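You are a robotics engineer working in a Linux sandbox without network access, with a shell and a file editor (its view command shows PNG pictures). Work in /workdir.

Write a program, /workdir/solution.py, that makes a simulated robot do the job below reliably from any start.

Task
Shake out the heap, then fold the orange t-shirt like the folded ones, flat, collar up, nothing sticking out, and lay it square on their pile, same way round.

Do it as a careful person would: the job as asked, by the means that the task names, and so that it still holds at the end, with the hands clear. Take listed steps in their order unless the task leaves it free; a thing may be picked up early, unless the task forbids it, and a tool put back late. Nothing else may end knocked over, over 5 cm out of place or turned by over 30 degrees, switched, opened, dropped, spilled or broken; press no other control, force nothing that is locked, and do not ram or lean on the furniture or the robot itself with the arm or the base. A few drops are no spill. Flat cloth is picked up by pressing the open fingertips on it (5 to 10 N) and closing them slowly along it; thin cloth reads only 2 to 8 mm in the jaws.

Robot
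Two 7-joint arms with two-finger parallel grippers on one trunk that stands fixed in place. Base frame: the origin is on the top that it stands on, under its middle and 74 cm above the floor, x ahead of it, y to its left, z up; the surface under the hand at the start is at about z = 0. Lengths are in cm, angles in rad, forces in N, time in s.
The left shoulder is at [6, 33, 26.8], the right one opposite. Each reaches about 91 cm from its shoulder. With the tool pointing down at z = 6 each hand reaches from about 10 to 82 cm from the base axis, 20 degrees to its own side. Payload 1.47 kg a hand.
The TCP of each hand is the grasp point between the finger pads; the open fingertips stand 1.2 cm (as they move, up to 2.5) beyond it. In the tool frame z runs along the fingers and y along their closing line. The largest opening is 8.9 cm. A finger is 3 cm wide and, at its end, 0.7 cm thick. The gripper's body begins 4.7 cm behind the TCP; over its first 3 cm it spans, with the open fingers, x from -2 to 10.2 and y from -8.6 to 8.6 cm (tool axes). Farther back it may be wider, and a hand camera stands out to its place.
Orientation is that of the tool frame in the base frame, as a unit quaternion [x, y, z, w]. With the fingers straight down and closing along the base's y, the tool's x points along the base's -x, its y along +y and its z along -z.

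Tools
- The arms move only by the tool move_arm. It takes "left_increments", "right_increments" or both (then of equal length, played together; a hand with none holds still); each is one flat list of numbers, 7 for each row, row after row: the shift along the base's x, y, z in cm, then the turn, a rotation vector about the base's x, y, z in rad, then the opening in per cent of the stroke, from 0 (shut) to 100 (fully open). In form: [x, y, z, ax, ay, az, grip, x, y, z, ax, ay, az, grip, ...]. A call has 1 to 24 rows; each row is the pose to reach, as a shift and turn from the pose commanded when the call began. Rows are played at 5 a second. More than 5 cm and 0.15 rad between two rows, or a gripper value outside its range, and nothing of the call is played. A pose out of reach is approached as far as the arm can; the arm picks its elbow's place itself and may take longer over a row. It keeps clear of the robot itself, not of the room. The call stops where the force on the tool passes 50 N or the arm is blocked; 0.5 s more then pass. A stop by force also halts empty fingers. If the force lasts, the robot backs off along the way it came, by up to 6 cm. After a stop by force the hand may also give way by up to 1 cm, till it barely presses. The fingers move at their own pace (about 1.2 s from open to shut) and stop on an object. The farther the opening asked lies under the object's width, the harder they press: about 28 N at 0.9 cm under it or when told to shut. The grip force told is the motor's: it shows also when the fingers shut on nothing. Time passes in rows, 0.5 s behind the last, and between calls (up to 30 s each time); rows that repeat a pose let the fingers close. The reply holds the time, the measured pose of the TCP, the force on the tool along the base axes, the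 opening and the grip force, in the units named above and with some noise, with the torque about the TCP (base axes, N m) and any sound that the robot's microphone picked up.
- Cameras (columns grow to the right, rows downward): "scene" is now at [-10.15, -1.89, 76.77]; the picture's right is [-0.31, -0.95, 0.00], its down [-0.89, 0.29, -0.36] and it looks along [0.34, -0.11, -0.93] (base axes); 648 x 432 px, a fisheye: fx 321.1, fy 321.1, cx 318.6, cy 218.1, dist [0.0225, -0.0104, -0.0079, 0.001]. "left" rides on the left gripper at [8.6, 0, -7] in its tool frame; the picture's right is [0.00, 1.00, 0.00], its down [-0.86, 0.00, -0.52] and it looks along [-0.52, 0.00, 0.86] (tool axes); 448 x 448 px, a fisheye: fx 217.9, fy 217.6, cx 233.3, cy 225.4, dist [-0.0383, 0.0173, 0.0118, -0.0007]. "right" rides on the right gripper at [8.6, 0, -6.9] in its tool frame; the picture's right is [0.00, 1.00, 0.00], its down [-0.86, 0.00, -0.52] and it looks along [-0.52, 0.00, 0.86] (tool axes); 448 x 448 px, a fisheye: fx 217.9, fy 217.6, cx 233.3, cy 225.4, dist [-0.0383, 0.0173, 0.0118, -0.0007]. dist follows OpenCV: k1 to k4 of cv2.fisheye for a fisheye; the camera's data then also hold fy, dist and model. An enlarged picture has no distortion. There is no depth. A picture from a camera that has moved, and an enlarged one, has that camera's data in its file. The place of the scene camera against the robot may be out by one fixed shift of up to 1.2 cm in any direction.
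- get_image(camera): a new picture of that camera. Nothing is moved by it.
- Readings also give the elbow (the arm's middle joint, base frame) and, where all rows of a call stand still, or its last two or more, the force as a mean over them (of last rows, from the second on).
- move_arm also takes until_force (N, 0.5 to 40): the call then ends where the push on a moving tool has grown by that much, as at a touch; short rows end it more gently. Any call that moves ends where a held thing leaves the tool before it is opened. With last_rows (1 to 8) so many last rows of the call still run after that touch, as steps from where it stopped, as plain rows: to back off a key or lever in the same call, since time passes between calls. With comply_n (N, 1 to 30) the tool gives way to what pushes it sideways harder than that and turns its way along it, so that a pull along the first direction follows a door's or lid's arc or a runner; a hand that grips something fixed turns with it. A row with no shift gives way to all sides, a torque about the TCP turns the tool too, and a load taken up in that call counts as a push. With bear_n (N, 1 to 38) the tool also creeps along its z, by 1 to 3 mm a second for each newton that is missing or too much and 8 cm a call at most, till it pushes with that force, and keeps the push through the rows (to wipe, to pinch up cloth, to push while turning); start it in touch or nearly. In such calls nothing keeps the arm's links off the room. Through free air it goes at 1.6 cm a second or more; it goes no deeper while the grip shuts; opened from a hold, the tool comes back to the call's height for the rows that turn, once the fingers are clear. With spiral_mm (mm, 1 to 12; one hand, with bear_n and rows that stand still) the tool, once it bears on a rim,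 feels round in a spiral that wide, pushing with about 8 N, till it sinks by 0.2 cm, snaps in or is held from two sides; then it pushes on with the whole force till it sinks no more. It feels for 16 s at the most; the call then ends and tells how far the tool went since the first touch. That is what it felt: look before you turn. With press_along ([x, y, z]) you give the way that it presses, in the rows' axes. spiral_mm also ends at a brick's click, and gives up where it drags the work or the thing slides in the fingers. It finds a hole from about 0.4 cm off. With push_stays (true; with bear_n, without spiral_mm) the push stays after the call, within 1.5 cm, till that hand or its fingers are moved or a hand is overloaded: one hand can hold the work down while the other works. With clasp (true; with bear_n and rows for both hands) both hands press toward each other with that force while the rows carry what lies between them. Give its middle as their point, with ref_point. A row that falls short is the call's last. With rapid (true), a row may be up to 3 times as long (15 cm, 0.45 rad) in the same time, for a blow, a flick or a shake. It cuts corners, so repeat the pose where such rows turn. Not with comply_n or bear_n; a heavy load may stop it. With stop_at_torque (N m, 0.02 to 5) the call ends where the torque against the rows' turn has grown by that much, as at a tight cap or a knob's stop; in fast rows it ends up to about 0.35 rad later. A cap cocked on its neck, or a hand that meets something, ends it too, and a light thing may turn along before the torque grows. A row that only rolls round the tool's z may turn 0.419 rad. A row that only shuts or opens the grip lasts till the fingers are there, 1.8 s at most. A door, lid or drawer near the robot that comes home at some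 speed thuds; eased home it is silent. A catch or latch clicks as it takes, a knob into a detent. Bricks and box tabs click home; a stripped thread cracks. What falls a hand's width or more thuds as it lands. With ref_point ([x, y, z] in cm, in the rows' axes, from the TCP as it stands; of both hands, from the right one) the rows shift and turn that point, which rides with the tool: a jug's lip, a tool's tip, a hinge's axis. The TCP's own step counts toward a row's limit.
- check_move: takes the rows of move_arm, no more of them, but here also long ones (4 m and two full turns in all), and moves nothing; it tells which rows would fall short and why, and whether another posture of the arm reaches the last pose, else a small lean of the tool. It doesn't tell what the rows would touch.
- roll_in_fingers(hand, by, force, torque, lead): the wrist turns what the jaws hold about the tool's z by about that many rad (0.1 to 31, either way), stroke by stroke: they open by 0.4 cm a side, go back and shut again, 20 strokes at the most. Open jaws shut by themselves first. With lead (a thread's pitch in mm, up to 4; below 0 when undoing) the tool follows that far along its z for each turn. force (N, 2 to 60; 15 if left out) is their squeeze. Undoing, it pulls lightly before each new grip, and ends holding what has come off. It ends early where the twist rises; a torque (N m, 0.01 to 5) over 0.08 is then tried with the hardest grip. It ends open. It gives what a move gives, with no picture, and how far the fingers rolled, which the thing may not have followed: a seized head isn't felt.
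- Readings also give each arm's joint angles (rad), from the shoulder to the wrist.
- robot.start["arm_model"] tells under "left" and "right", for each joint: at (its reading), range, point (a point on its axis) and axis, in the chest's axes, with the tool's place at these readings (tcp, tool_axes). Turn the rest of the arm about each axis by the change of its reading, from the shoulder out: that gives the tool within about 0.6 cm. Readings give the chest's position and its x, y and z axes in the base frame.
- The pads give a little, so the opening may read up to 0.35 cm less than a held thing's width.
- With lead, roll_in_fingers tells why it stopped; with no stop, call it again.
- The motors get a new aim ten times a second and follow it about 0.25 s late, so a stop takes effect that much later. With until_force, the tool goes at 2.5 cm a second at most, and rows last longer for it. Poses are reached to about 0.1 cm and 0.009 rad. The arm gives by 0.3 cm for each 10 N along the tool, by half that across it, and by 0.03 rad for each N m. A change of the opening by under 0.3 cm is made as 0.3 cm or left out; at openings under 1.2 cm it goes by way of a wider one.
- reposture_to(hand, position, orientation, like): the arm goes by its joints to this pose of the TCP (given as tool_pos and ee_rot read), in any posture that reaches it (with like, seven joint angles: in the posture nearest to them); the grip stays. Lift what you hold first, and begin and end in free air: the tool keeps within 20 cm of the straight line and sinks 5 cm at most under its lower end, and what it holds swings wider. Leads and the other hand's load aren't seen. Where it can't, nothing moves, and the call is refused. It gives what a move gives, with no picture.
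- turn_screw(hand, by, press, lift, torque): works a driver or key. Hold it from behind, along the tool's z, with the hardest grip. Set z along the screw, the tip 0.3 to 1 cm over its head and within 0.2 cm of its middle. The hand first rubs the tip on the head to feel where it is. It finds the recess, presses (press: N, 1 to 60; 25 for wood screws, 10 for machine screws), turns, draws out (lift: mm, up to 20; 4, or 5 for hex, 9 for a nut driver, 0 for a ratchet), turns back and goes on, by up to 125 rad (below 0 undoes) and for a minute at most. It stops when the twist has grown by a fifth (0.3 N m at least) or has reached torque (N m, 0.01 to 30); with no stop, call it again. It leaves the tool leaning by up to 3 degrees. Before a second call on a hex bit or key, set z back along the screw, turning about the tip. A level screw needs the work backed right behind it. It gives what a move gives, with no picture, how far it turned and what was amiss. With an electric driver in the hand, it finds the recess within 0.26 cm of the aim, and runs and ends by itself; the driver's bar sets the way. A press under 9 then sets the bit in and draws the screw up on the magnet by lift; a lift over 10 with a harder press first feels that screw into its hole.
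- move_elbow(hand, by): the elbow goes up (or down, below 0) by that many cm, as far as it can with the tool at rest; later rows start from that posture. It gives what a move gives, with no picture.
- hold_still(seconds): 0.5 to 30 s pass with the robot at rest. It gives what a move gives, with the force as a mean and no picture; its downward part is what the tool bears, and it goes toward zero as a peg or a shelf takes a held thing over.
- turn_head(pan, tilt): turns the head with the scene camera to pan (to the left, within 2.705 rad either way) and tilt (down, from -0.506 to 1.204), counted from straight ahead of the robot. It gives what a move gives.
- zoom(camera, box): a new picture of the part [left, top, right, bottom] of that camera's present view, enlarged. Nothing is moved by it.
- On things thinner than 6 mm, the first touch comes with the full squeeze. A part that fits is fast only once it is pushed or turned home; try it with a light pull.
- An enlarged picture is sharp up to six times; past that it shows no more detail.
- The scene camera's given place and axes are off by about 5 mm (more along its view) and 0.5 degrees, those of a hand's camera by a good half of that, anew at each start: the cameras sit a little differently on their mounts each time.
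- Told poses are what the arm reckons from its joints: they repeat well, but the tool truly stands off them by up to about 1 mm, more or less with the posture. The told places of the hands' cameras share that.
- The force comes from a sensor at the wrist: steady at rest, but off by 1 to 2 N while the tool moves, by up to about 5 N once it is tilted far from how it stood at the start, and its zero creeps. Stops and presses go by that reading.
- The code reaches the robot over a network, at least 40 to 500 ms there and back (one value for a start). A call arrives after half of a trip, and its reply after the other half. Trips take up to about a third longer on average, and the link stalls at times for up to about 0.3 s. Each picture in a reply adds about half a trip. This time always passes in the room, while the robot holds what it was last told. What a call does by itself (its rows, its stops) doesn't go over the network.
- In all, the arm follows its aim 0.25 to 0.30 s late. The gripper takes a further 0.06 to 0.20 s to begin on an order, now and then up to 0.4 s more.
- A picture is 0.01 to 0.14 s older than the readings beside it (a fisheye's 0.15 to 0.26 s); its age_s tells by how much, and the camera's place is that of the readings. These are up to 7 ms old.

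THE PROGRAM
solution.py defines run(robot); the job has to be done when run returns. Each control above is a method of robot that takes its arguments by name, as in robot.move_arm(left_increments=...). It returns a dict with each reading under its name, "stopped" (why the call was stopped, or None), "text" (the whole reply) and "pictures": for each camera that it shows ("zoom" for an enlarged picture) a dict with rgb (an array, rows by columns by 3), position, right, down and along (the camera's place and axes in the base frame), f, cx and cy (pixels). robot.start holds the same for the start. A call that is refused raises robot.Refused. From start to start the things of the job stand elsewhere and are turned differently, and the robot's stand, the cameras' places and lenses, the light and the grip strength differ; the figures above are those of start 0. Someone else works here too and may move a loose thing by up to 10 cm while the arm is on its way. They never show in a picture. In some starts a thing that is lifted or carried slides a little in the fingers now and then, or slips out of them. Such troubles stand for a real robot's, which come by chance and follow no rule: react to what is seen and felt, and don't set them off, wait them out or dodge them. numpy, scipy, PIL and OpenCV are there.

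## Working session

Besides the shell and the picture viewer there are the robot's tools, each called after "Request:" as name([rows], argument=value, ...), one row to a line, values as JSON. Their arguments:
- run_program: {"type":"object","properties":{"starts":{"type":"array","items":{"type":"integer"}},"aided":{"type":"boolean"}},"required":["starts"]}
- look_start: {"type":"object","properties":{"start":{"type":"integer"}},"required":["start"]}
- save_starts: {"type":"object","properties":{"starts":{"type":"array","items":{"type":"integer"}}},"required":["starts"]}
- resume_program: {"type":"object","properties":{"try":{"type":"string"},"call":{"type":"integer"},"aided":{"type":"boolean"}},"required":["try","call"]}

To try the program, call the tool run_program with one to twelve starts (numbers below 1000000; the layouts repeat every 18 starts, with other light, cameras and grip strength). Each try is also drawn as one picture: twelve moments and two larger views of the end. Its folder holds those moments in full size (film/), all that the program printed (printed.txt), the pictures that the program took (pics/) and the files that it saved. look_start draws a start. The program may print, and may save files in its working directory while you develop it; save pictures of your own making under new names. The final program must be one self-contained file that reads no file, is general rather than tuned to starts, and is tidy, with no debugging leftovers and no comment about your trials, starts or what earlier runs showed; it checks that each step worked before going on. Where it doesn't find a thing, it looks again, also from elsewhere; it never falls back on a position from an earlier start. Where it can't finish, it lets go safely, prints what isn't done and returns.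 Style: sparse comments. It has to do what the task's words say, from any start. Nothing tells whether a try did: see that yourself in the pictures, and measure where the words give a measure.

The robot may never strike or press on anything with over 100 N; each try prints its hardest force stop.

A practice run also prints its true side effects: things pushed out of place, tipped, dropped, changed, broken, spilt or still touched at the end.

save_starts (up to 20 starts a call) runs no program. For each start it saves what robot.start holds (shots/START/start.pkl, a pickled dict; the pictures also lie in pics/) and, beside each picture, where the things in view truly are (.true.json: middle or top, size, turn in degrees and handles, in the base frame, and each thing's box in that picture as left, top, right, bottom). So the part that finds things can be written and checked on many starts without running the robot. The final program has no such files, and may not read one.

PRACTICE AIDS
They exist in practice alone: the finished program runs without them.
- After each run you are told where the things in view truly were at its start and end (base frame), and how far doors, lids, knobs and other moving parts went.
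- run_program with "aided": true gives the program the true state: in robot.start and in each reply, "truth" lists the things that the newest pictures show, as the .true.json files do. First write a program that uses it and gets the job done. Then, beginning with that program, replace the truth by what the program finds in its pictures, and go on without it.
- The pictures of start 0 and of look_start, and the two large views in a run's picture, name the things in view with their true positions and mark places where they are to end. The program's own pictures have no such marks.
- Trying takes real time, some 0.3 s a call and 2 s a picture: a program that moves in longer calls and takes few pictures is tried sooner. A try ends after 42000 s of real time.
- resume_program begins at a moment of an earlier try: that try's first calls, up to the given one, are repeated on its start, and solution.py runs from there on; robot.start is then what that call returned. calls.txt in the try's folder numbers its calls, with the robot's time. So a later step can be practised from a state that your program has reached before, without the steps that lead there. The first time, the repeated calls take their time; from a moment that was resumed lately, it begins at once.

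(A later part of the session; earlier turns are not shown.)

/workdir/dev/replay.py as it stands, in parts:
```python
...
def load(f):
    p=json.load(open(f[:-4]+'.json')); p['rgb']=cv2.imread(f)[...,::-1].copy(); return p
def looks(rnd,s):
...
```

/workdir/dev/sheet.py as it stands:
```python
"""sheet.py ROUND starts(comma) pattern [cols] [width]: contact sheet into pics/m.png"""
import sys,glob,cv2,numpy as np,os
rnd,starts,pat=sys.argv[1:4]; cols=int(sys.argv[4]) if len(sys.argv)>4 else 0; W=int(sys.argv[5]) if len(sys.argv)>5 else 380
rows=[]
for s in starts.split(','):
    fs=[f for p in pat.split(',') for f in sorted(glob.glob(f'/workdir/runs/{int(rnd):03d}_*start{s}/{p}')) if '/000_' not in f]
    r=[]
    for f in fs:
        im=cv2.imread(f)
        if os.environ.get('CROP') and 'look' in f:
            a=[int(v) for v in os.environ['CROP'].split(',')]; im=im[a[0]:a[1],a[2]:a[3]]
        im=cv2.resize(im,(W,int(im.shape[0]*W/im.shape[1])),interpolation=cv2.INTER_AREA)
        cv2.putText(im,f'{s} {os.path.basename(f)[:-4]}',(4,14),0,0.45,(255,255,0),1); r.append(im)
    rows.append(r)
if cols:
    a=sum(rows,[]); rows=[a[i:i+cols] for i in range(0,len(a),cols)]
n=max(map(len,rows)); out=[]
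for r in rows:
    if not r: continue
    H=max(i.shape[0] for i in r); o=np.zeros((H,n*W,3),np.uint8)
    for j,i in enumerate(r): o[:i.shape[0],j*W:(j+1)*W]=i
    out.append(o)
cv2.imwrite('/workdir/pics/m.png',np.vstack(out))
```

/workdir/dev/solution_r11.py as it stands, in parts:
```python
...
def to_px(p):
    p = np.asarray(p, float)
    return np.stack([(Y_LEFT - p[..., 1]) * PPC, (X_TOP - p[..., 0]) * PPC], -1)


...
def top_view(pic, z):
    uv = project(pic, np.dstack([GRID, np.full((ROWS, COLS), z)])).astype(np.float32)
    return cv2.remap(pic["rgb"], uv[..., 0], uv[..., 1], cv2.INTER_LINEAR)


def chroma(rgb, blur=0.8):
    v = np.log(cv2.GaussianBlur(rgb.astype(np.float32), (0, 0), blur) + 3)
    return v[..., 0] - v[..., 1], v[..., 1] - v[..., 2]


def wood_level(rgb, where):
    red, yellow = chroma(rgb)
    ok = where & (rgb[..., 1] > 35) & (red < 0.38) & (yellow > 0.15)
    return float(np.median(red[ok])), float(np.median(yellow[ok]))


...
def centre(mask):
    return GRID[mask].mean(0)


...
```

```bash
cd /workdir; python dev/sheet.py 11 55,58,60,64,73,63 'look*.png' 0 330; cat runs/011_start55/printed.txt | head; ls shots/1 shots/1/pics; python - <<'E'
import json
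print(json.dumps(json.load(open('/workdir/shots/1/pics/000_scene.true.json')))[:2500])
E
```

```text
shots/1:
pics
start.pkl

shots/1/pics:
000_left.json
000_left.png
000_left.true.json
000_right.json
000_right.png
000_right.true.json
000_scene.json
000_scene.png
000_scene.true.json
{"time_s": 0.0, "things": [{"name": "orange t-shirt", "centre": [35.2, -22.9, 3.5], "corners": [[31.2, -31.4, 1.0], [45.5, -30.0, 1.3], [38.8, -13.3, 1.0], [26.5, -16.0, 0.6]], "top_z": 12.8, "own_corners": [[43.3, -23.4, 0.2], [35.4, -25.4, 0.2], [33.5, -13.2, 0.1], [41.2, -30.3, 0.4]], "lies_open": 0.17, "neck": [27.3, -17.4, 0.1], "box": [226, 134, 296, 208]}, {"name": "folded orange t-shirt", "centre": [42.8, 39.5, 3.1], "size": [21.5, 24.4, 2.1], "yaw": 87.0, "tilt": 0, "foot_top_z": [2.1, 4.1], "box": [43, 234, 118, 341]}, {"name": "folded orange t-shirt", "centre": [42.0, 40.6, 1.0], "size": [21.5, 24.4, 2.1], "yaw": 84.0, "tilt": 0, "foot_top_z": [-0.2, 2.2], "box": [54, 239, 120, 345]}]}
```

View /workdir/pics/m.png

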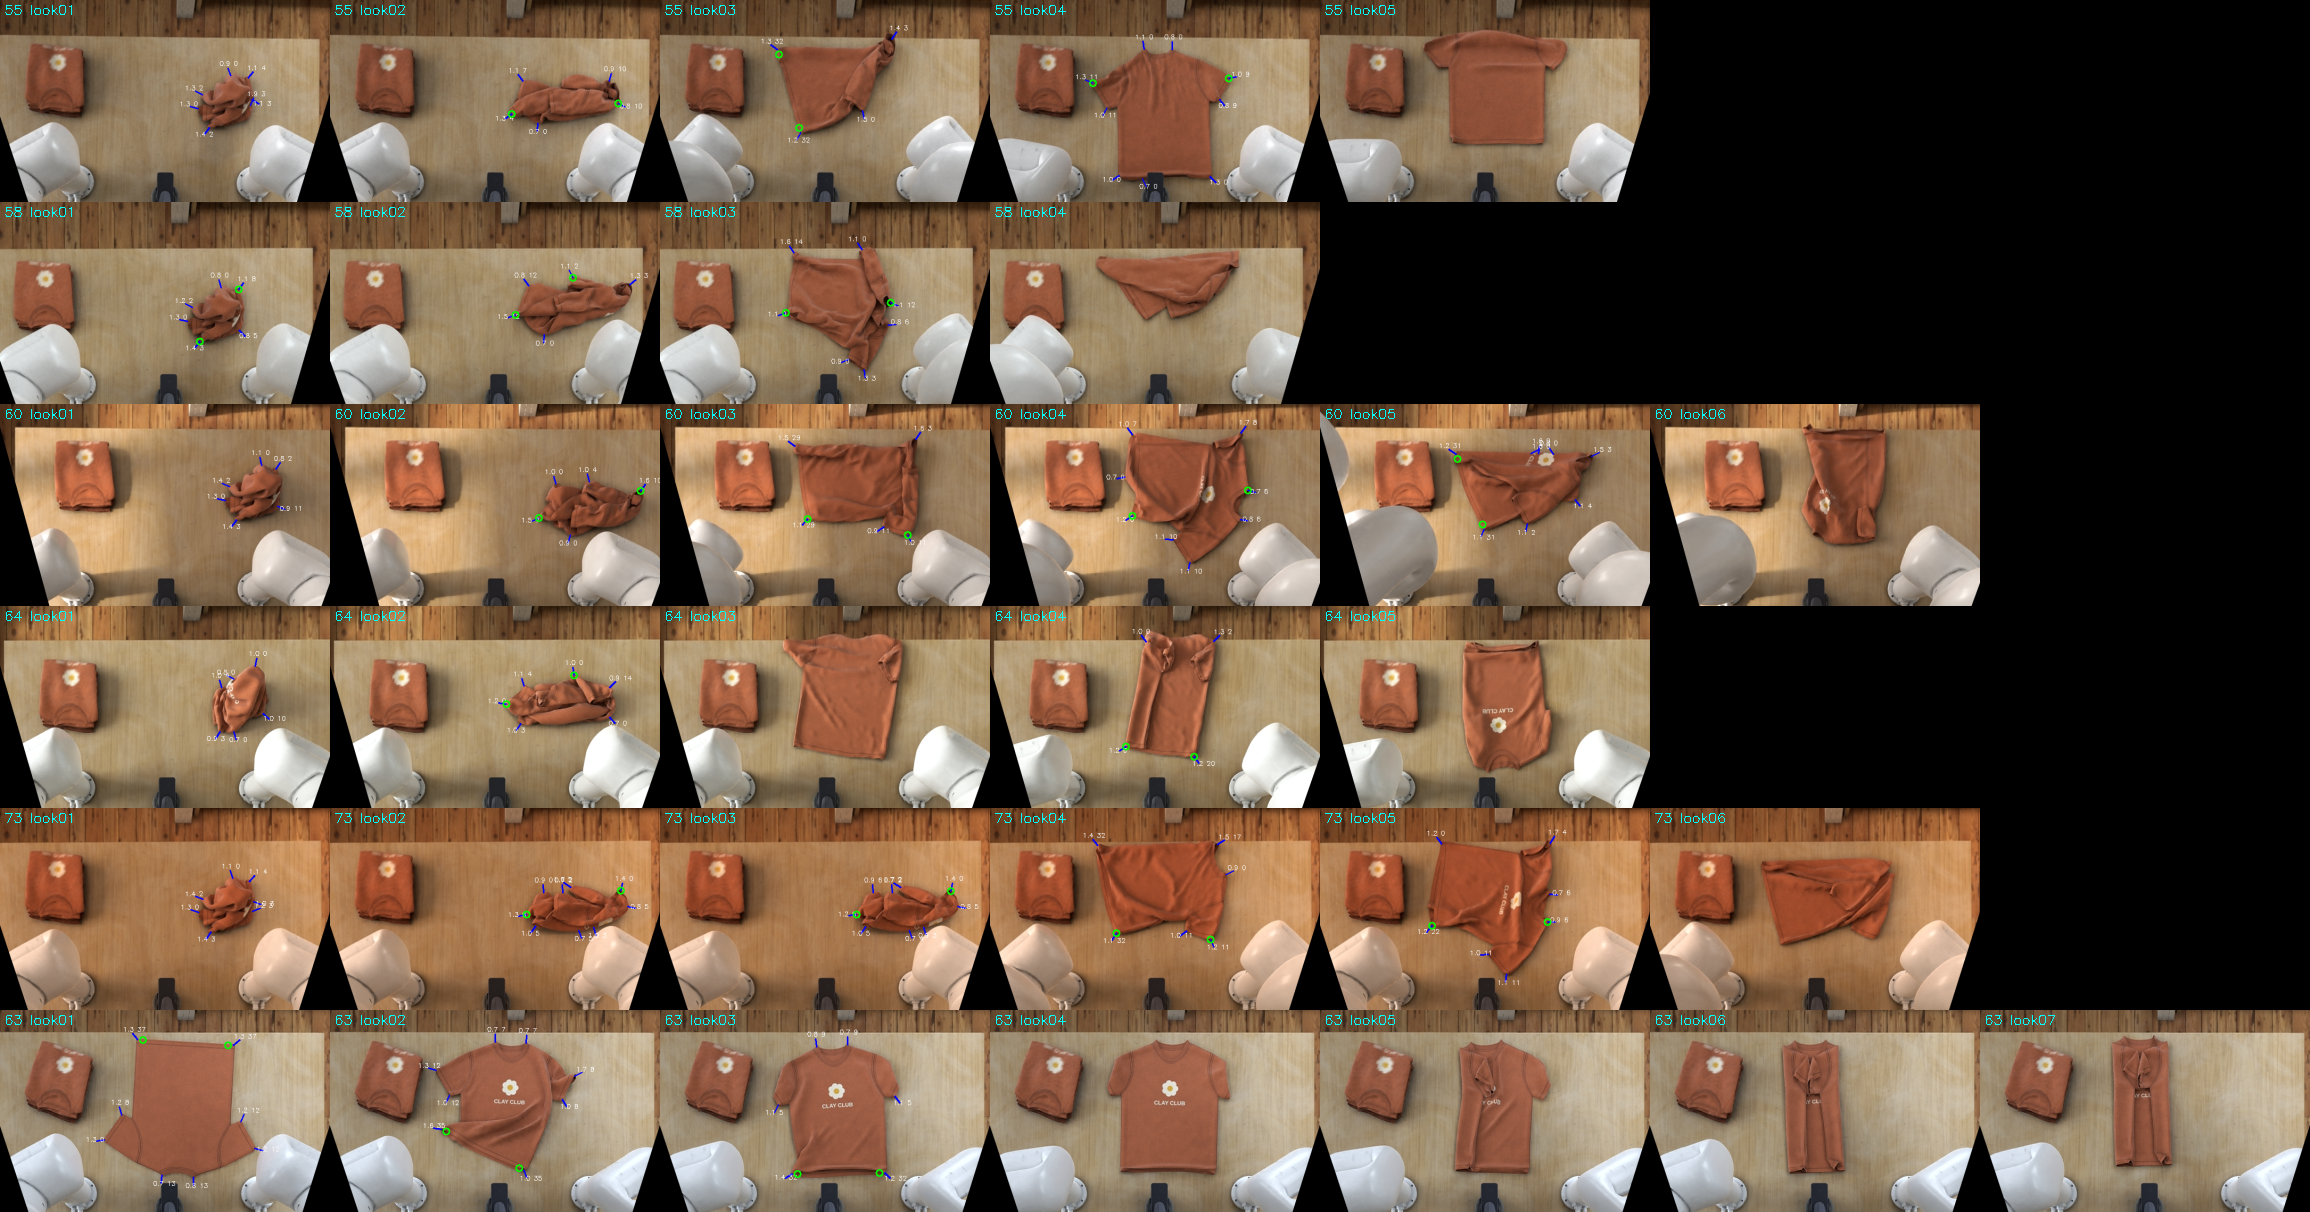

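```bash
cd /workdir/dev; cat > t7.py <<'E'
from replay import *
c=[]
for s,ks in ((59,[4]),(61,[5]),(54,[6]),(70,[4,5]),(57,[5,6]),(56,[4,5]),(60,[5])):
    for n,J,t in looks(11,s):
        if n in ks:
            rgb=S.top_view(J.view,0.4); red,yel=S.chroma(rgb)
            u,v=S.to_px(S.centre(J.mask)).astype(int); cut=lambda a:a[max(v-100,0):max(v-100,0)+200,u-100:u+100]
            g=lambda m:np.dstack([m.astype(np.uint8)*255]*3)
            r0,y0=S.wood_level(rgb,J.inset>1)
            f=lambda a,c,k:np.dstack([np.clip(128+(a-c)*k,0,255).astype(np.uint8)]*3)
            c.append(np.vstack([cut(rgb[...,::-1]),cut(g(J.mask)),cut(f(red,r0,300)),cut(f(yel,y0,400)),cut(f(red-yel,r0-y0,300))]))
cv2.imwrite('/workdir/pics/m.png',np.hstack(c))
E
python t7.py
```

```text
(no output)
```

View /workdir/pics/m.png

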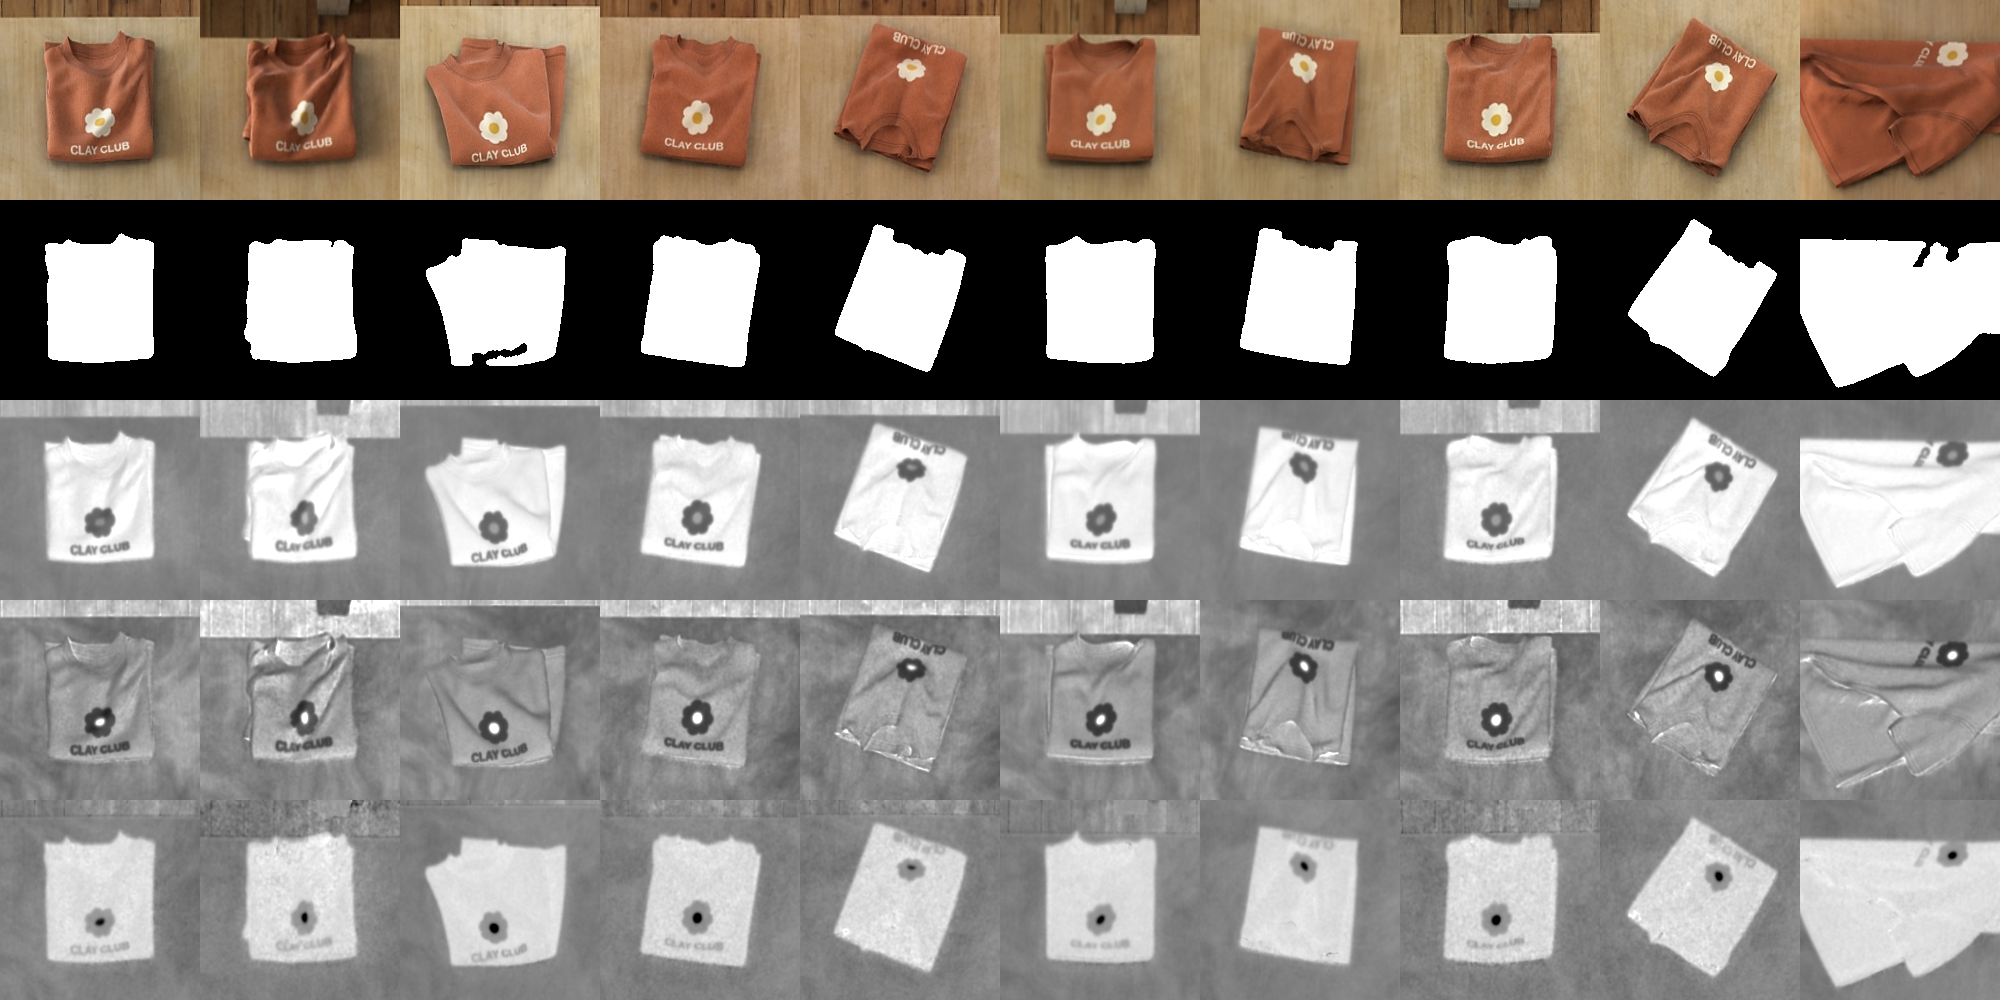

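```bash
cd /workdir; grep -h "^end" runs/011_start{70,56,57}/log.txt | cut -c1-1200; cat runs/011_start70/calls.txt | head -20 | cut -c1-200; grep -h "match\|hanging\|span\|RETRY" runs/011_start{55,60,63,61,64}/log.txt | cut -c1-200
```

```text
end [{'name': 'orange t-shirt', 'centre': [44.7, 42.3, 5.4], 'corners': [[33.0, 32.6, 4.5], [55.4, 32.2, 5.0], [55.4, 52.5, 6.1], [33.4, 52.8, 5.1]], 'top_z': 7.5, 'own_corners': [[32.9, 39.5, 5.8], [33.1, 45.5, 5.3], [44.7, 45.7, 5.9], [45.3, 35.4, 5.0]], 'lies_open': 0.27, 'neck': [32.7, 41.5, 5.1]}, {'name': 'folded orange t-shirt', 'centre': [42.9, 41.7, 3.1], 'size': [21.5, 24.4, 2.1], 'yaw': 91.0, 'tilt': 0, 'foot_top_z': [2.1, 4.1]}, {'name': 'folded orange t-shirt', 'centre': [41.9, 42.4, 1.0], 'size': [21.5, 24.4, 2.1], 'yaw': 89.0, 'tilt': 0, 'foot_top_z': [-0.2, 2.2]}]
end [{'name': 'orange t-shirt', 'centre': [46.0, 39.1, 5.4], 'corners': [[54.5, 26.8, 5.5], [58.4, 46.7, 5.5], [37.8, 52.6, 4.6], [32.5, 32.2, 5.8]], 'top_z': 8.0, 'own_corners': [[34.6, 38.3, 5.4], [36.9, 46.4, 5.2], [44.1, 40.6, 4.6], [48.1, 40.6, 6.2]], 'lies_open': 0.29, 'neck': [33.9, 41.5, 4.3]}, {'name': 'folded orange t-shirt', 'centre': [43.9, 39.9, 3.1], 'size': [21.5, 24.4, 2.1], 'yaw': 76.0, 'tilt': 0, 'foot_top_z': [2.1, 4.1]}, {'name': 'folded orange t-shirt', 'centre': [43.1, 41.2, 1.0], 'size': [21.5, 24.4, 2.1], 'yaw': 74.0, 'tilt': 0, 'foot_top_z': [-0.2, 2.2]}]
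end [{'name': 'orange t-shirt', 'centre': [48.7, 38.6, 5.3], 'corners': [[56.7, 26.3, 6.8], [60.9, 45.9, 5.3], [39.7, 51.1, 4.9], [34.9, 29.9, 4.7]], 'top_z': 8.3, 'own_corners': [[36.3, 36.2, 5.1], [38.3, 44.9, 5.4], [49.0, 44.8, 5.1], [50.0, 42.0, 6.2]], 'lies_open': 0.29, 'neck': [36.9, 42.0, 5.0]}, {'name': 'folded orange t-shirt', 'centre': [46.4, 38.9, 3.1], 'size': [21.5, 24.4, 2.1], 'yaw': 80.0, 'tilt': 0, 'foot_top_z': [2.1, 4.1]}, {'name': 'folded orange t-shirt', 'centre': [45.7, 40.5, 1.0], 'size': [21.5, 24.4, 2.1], 'yaw': 77.0, 'tilt': 0, 'foot_top_z': [-0.2, 2.2]}]
1 3.1 s reposture_to
2 6.6 s reposture_to
3 8.2 s turn_head
4 8.5 s get_image
5 9.1 s zoom
6 11.3 s move_arm
7 11.6 s get_image
8 13.2 s move_arm
9 13.5 s get_image
10 16.8 s move_arm
11 17.1 s zoom
12 20.3 s move_arm
13 20.6 s get_image
14 21.3 s get_image
15 24.0 s move_arm
16 26.6 s move_arm
17 30.4 s move_arm
18 30.7 s get_image
19 34.3 s move_arm
20 37.7 s move_arm
match () [ 18.78572527 -18.31287789] 5.3 miss 0.41 4.11 over 0.0 short 1085.32
hanging 53.1 pale 0.095
match () [ 60.46612799 -26.98489371] 3.19 miss 0.41 4.49 over 5.4 short 1138.76
hanging 30.1 pale 0.0
span 38.611367973037694 hem False
match () [69.63937232 19.9657706 ] 4.01 miss 0.25 1.34 over 0.92 short 297.6
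hanging 47.1 pale 0.096
span 32.22914323652416 hem True
match () [ 4.68110652 -4.94063855] 0.05 miss 0.52 1.39 over 0.0 short 231.84
hanging 39.9 pale 0.073
span 50.33330826247171 hem False
match () [ 49.18676785 -70.75818536] 2.21 miss 0.42 6.08 over 1.76 short 1021.4
hanging 55.5 pale 0.137
match () [ 22.91735663 -65.5847229 ] 1.57 miss 0.45 4.86 over 1.84 short 755.16
hanging 35.1 pale 0.0
span 43.025936692415634 hem False
match () [48.05544604  9.88597957] 4.72 miss 0.39 1.62 over 0.0 short 437.76
hanging 44.2 pale 0.064
span 39.5789787610175 hem False
match () [ 25.41986243 -28.17297302] 0.71 miss 0.38 1.77 over 64.6 short 323.08
hanging 31.5 pale 0.0
span 48.26023776227229 hem False
match () [47.40893701 10.05018143] 4.72 miss 0.47 2.06 over 2.2 short 713.24
hanging 51.4 pale 0.013
span 27.579753798179308 hem True
hanging 49.8 pale 0.0
span 33.46950005994494 hem True
match () [ 60.58262079 -18.16492257] 2.41 miss 0.37 1.33 over 14.84 short 346.88
hanging 45.5 pale 0.0
span 32.1710704874398 hem True
match () [11.21531664 -5.07320674] 0.04 miss 0.12 0.77 over 0.0 short 188.6
hanging 52.0 pale 0.0
span 32.153451277353135 hem True
match () [12.56046266 -4.92641552] -0.02 miss 0.0 0.44 over 0.0 short 150.8
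match (-1,) [12.91356667  1.20299388] -0.05 miss 0.05 0.68 over 0.0 short 121.16
match (-1, 1) [12.82994776 -0.31820952] 0.05 miss 0.0 0.28 over 0.0 short 26.52
RETRY the fingers missed the cloth
hanging 50.1 pale 0.0
span 33.34583815569584 hem True
match () [65.78021152 -3.9395556 ] 3.15 miss 0.0 0.15 over 0.0 short 125.04
match (1,) [66.23640935  0.92025883] 3.16 miss 0.0 0.2 over 0.0 short 72.44
match (1, -1) [66.82387645 -0.18333834] 3.17 miss 0.0 0.2 over 0.0 short 21.84
match (1, -1) [81.29427252  0.28784344] 3.18 miss 0.27 1.87 over 0.0 short 185.24
match (1,) [81.91997355 -0.5051596 ] 3.14 miss 0.31 2.22 over 0.0 short 489.08
hanging 22.6 pale 0.0
span 26.53557043988016 hem False
match () [ 61.8370124  -54.07110868] 2.75 miss 0.29 3.42 over 0.08 short 1089.04
hanging 39.7 pale 0.0
match () [ 62.01765771 -27.2580058 ] 3.09 miss 0.48 5.54 over 3.84 short 1150.8
hanging 44.1 pale 0.052
span 39.870709573907384 hem False
match () [18.31020545 -5.95262373] -0.15 miss 0.08 0.43 over 0.0 short 179.36
match (-1,) [18.95609605  1.00525697] -0.18 miss 0.17 0.46 over 0.0 short 198.8
match () [ 64.51342254 -15.56618765] 2.51 miss 0.39 2.48 over 5.76 short 551.8
hanging 46.8 pale 0.1
span 25.128313439527805 hem False
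```

```bash
cd /workdir; python dev/sheet.py 11 60,55,61,63 'pics/*zoom.png' 10 230
```

```text
(no output)
```

View /workdir/pics/m.png

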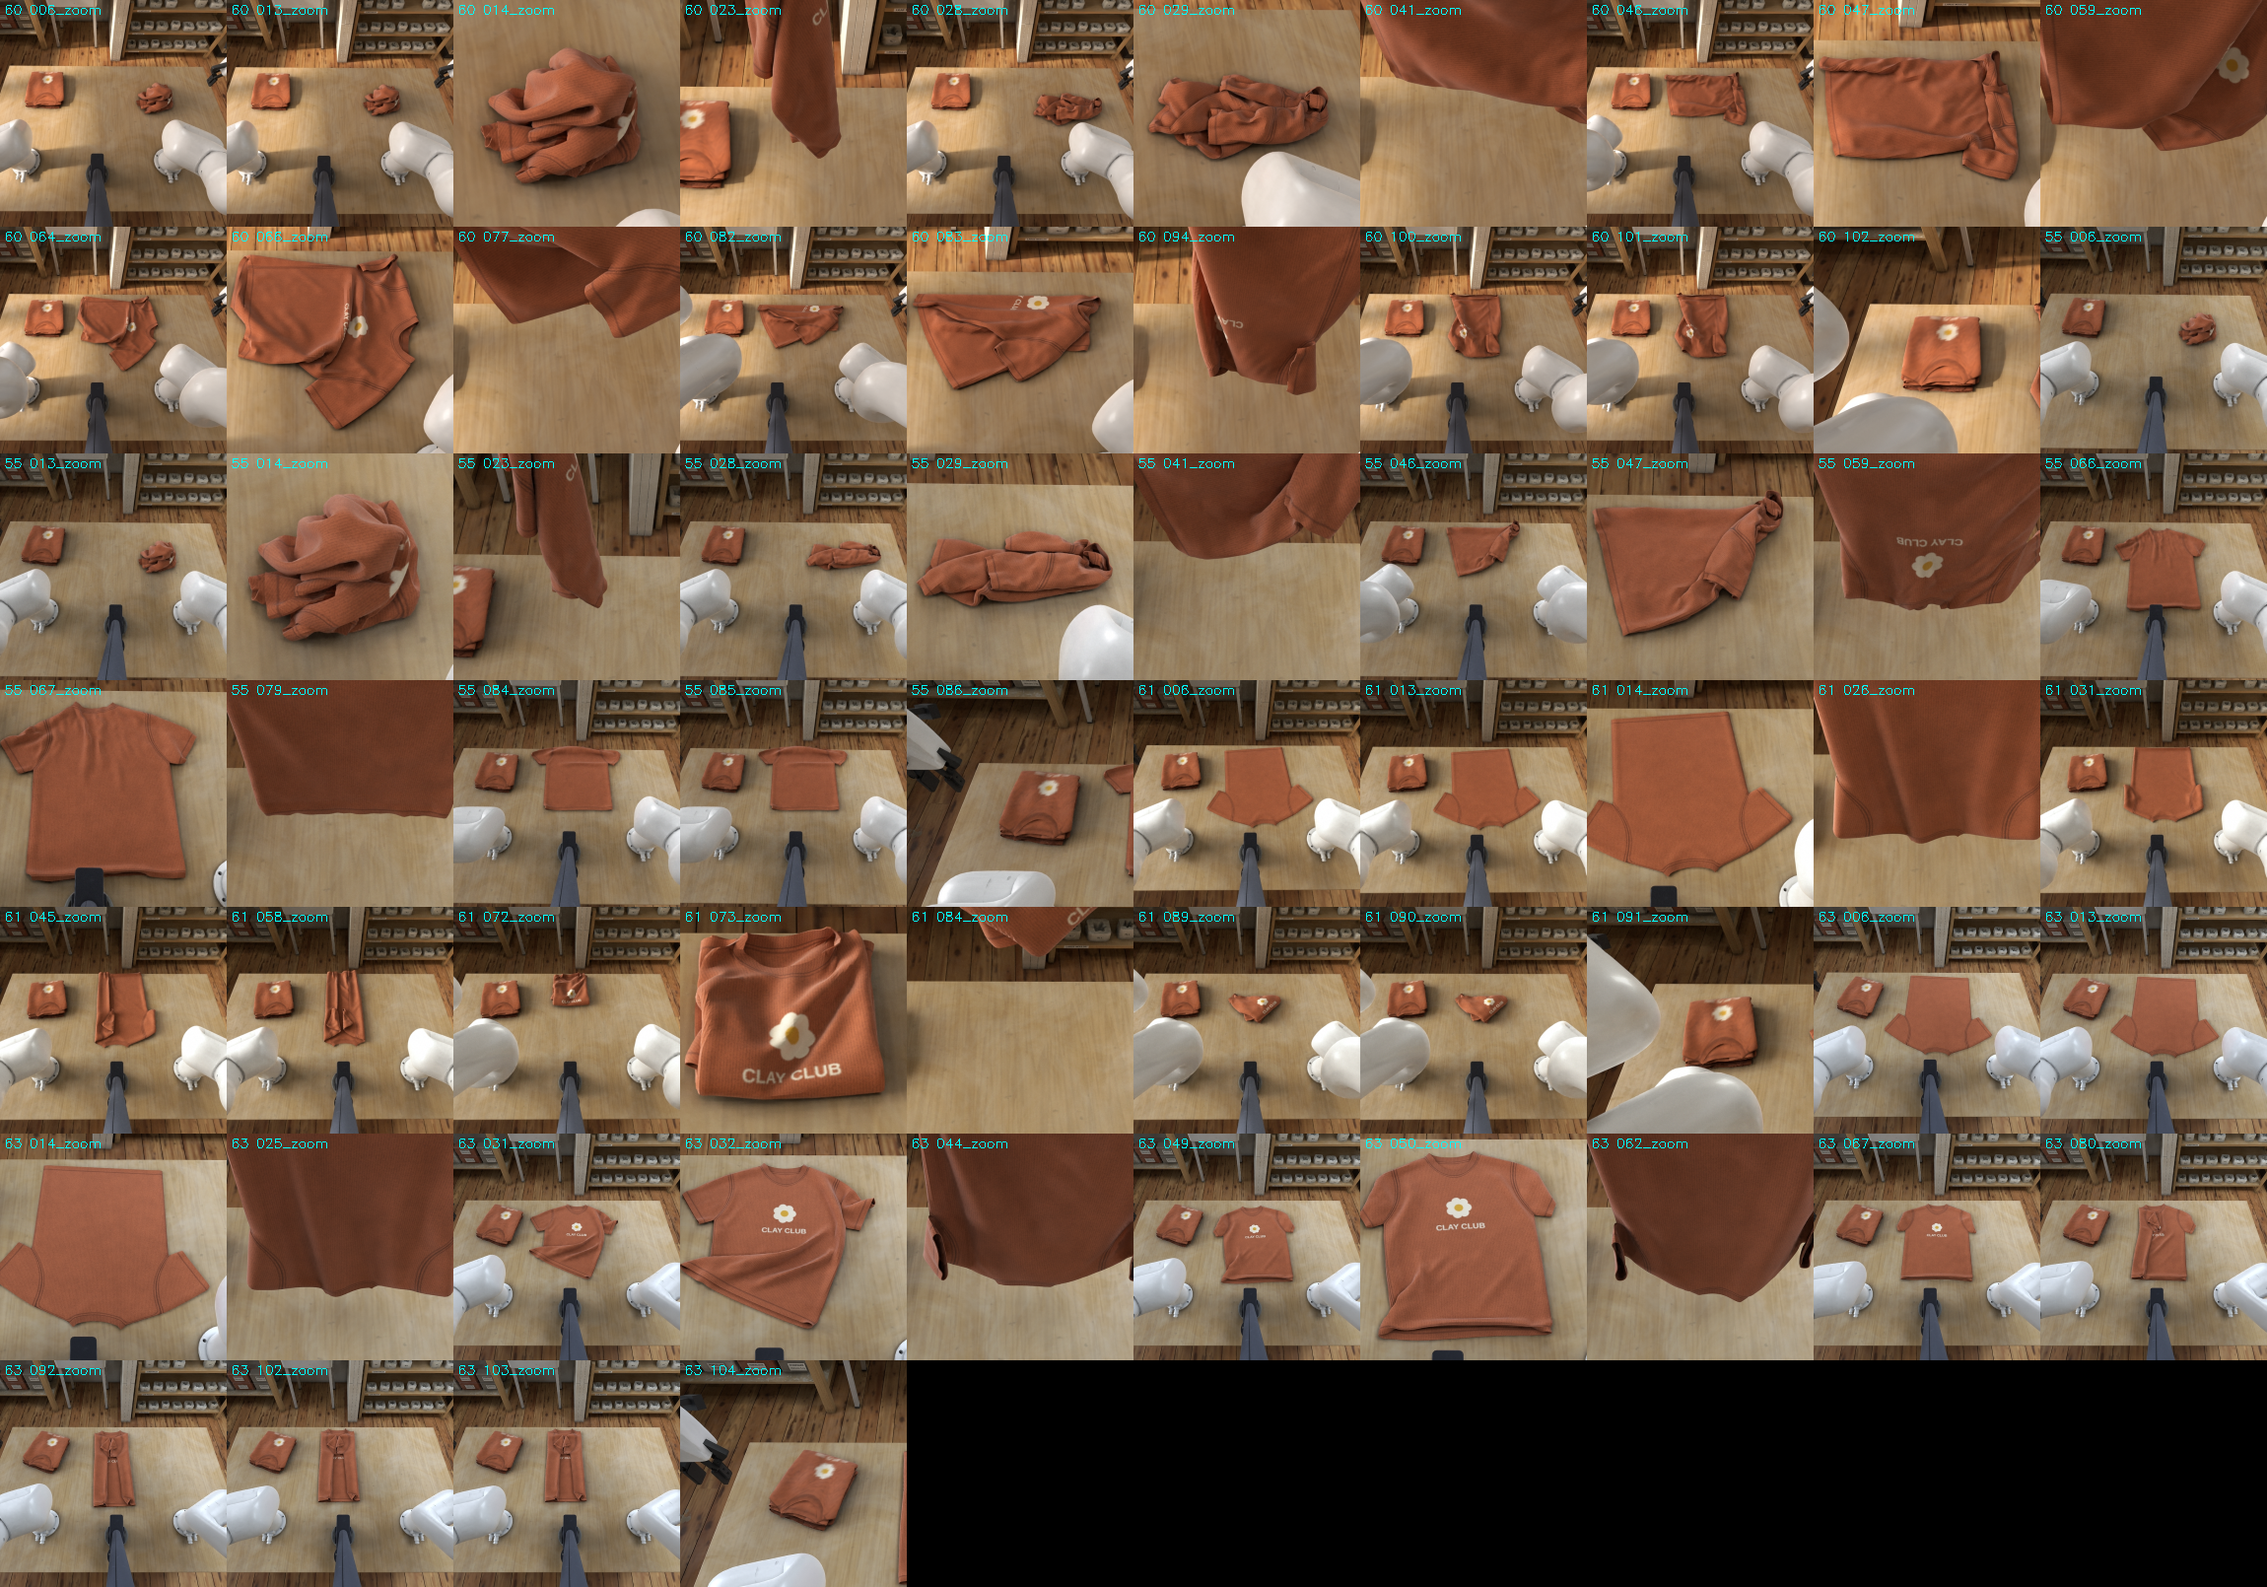

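```bash
cd /workdir; python dev/fin.py 11 70,56,57 600
```

```text
70 centre [-0.6  1.8] corners [[8.9, -10.1], [9.7, 12.3], [-10.6, 12.7], [-11.3, -9.3]] neck [  0.  -10.2] top 7.5
56 centre [0.3 2.2] corners [[10.1, 13.5], [-10.1, 12.4], [-10.8, -9.0], [10.2, -9.2]] neck [  0.9 -10.1] top 8.0
57 centre [-0.1  2.2] corners [[10.6, 12.2], [-9.4, 13.0], [-10.8, -8.8], [10.9, -9.9]] neck [ -1.4 -10. ] top 8.3
```

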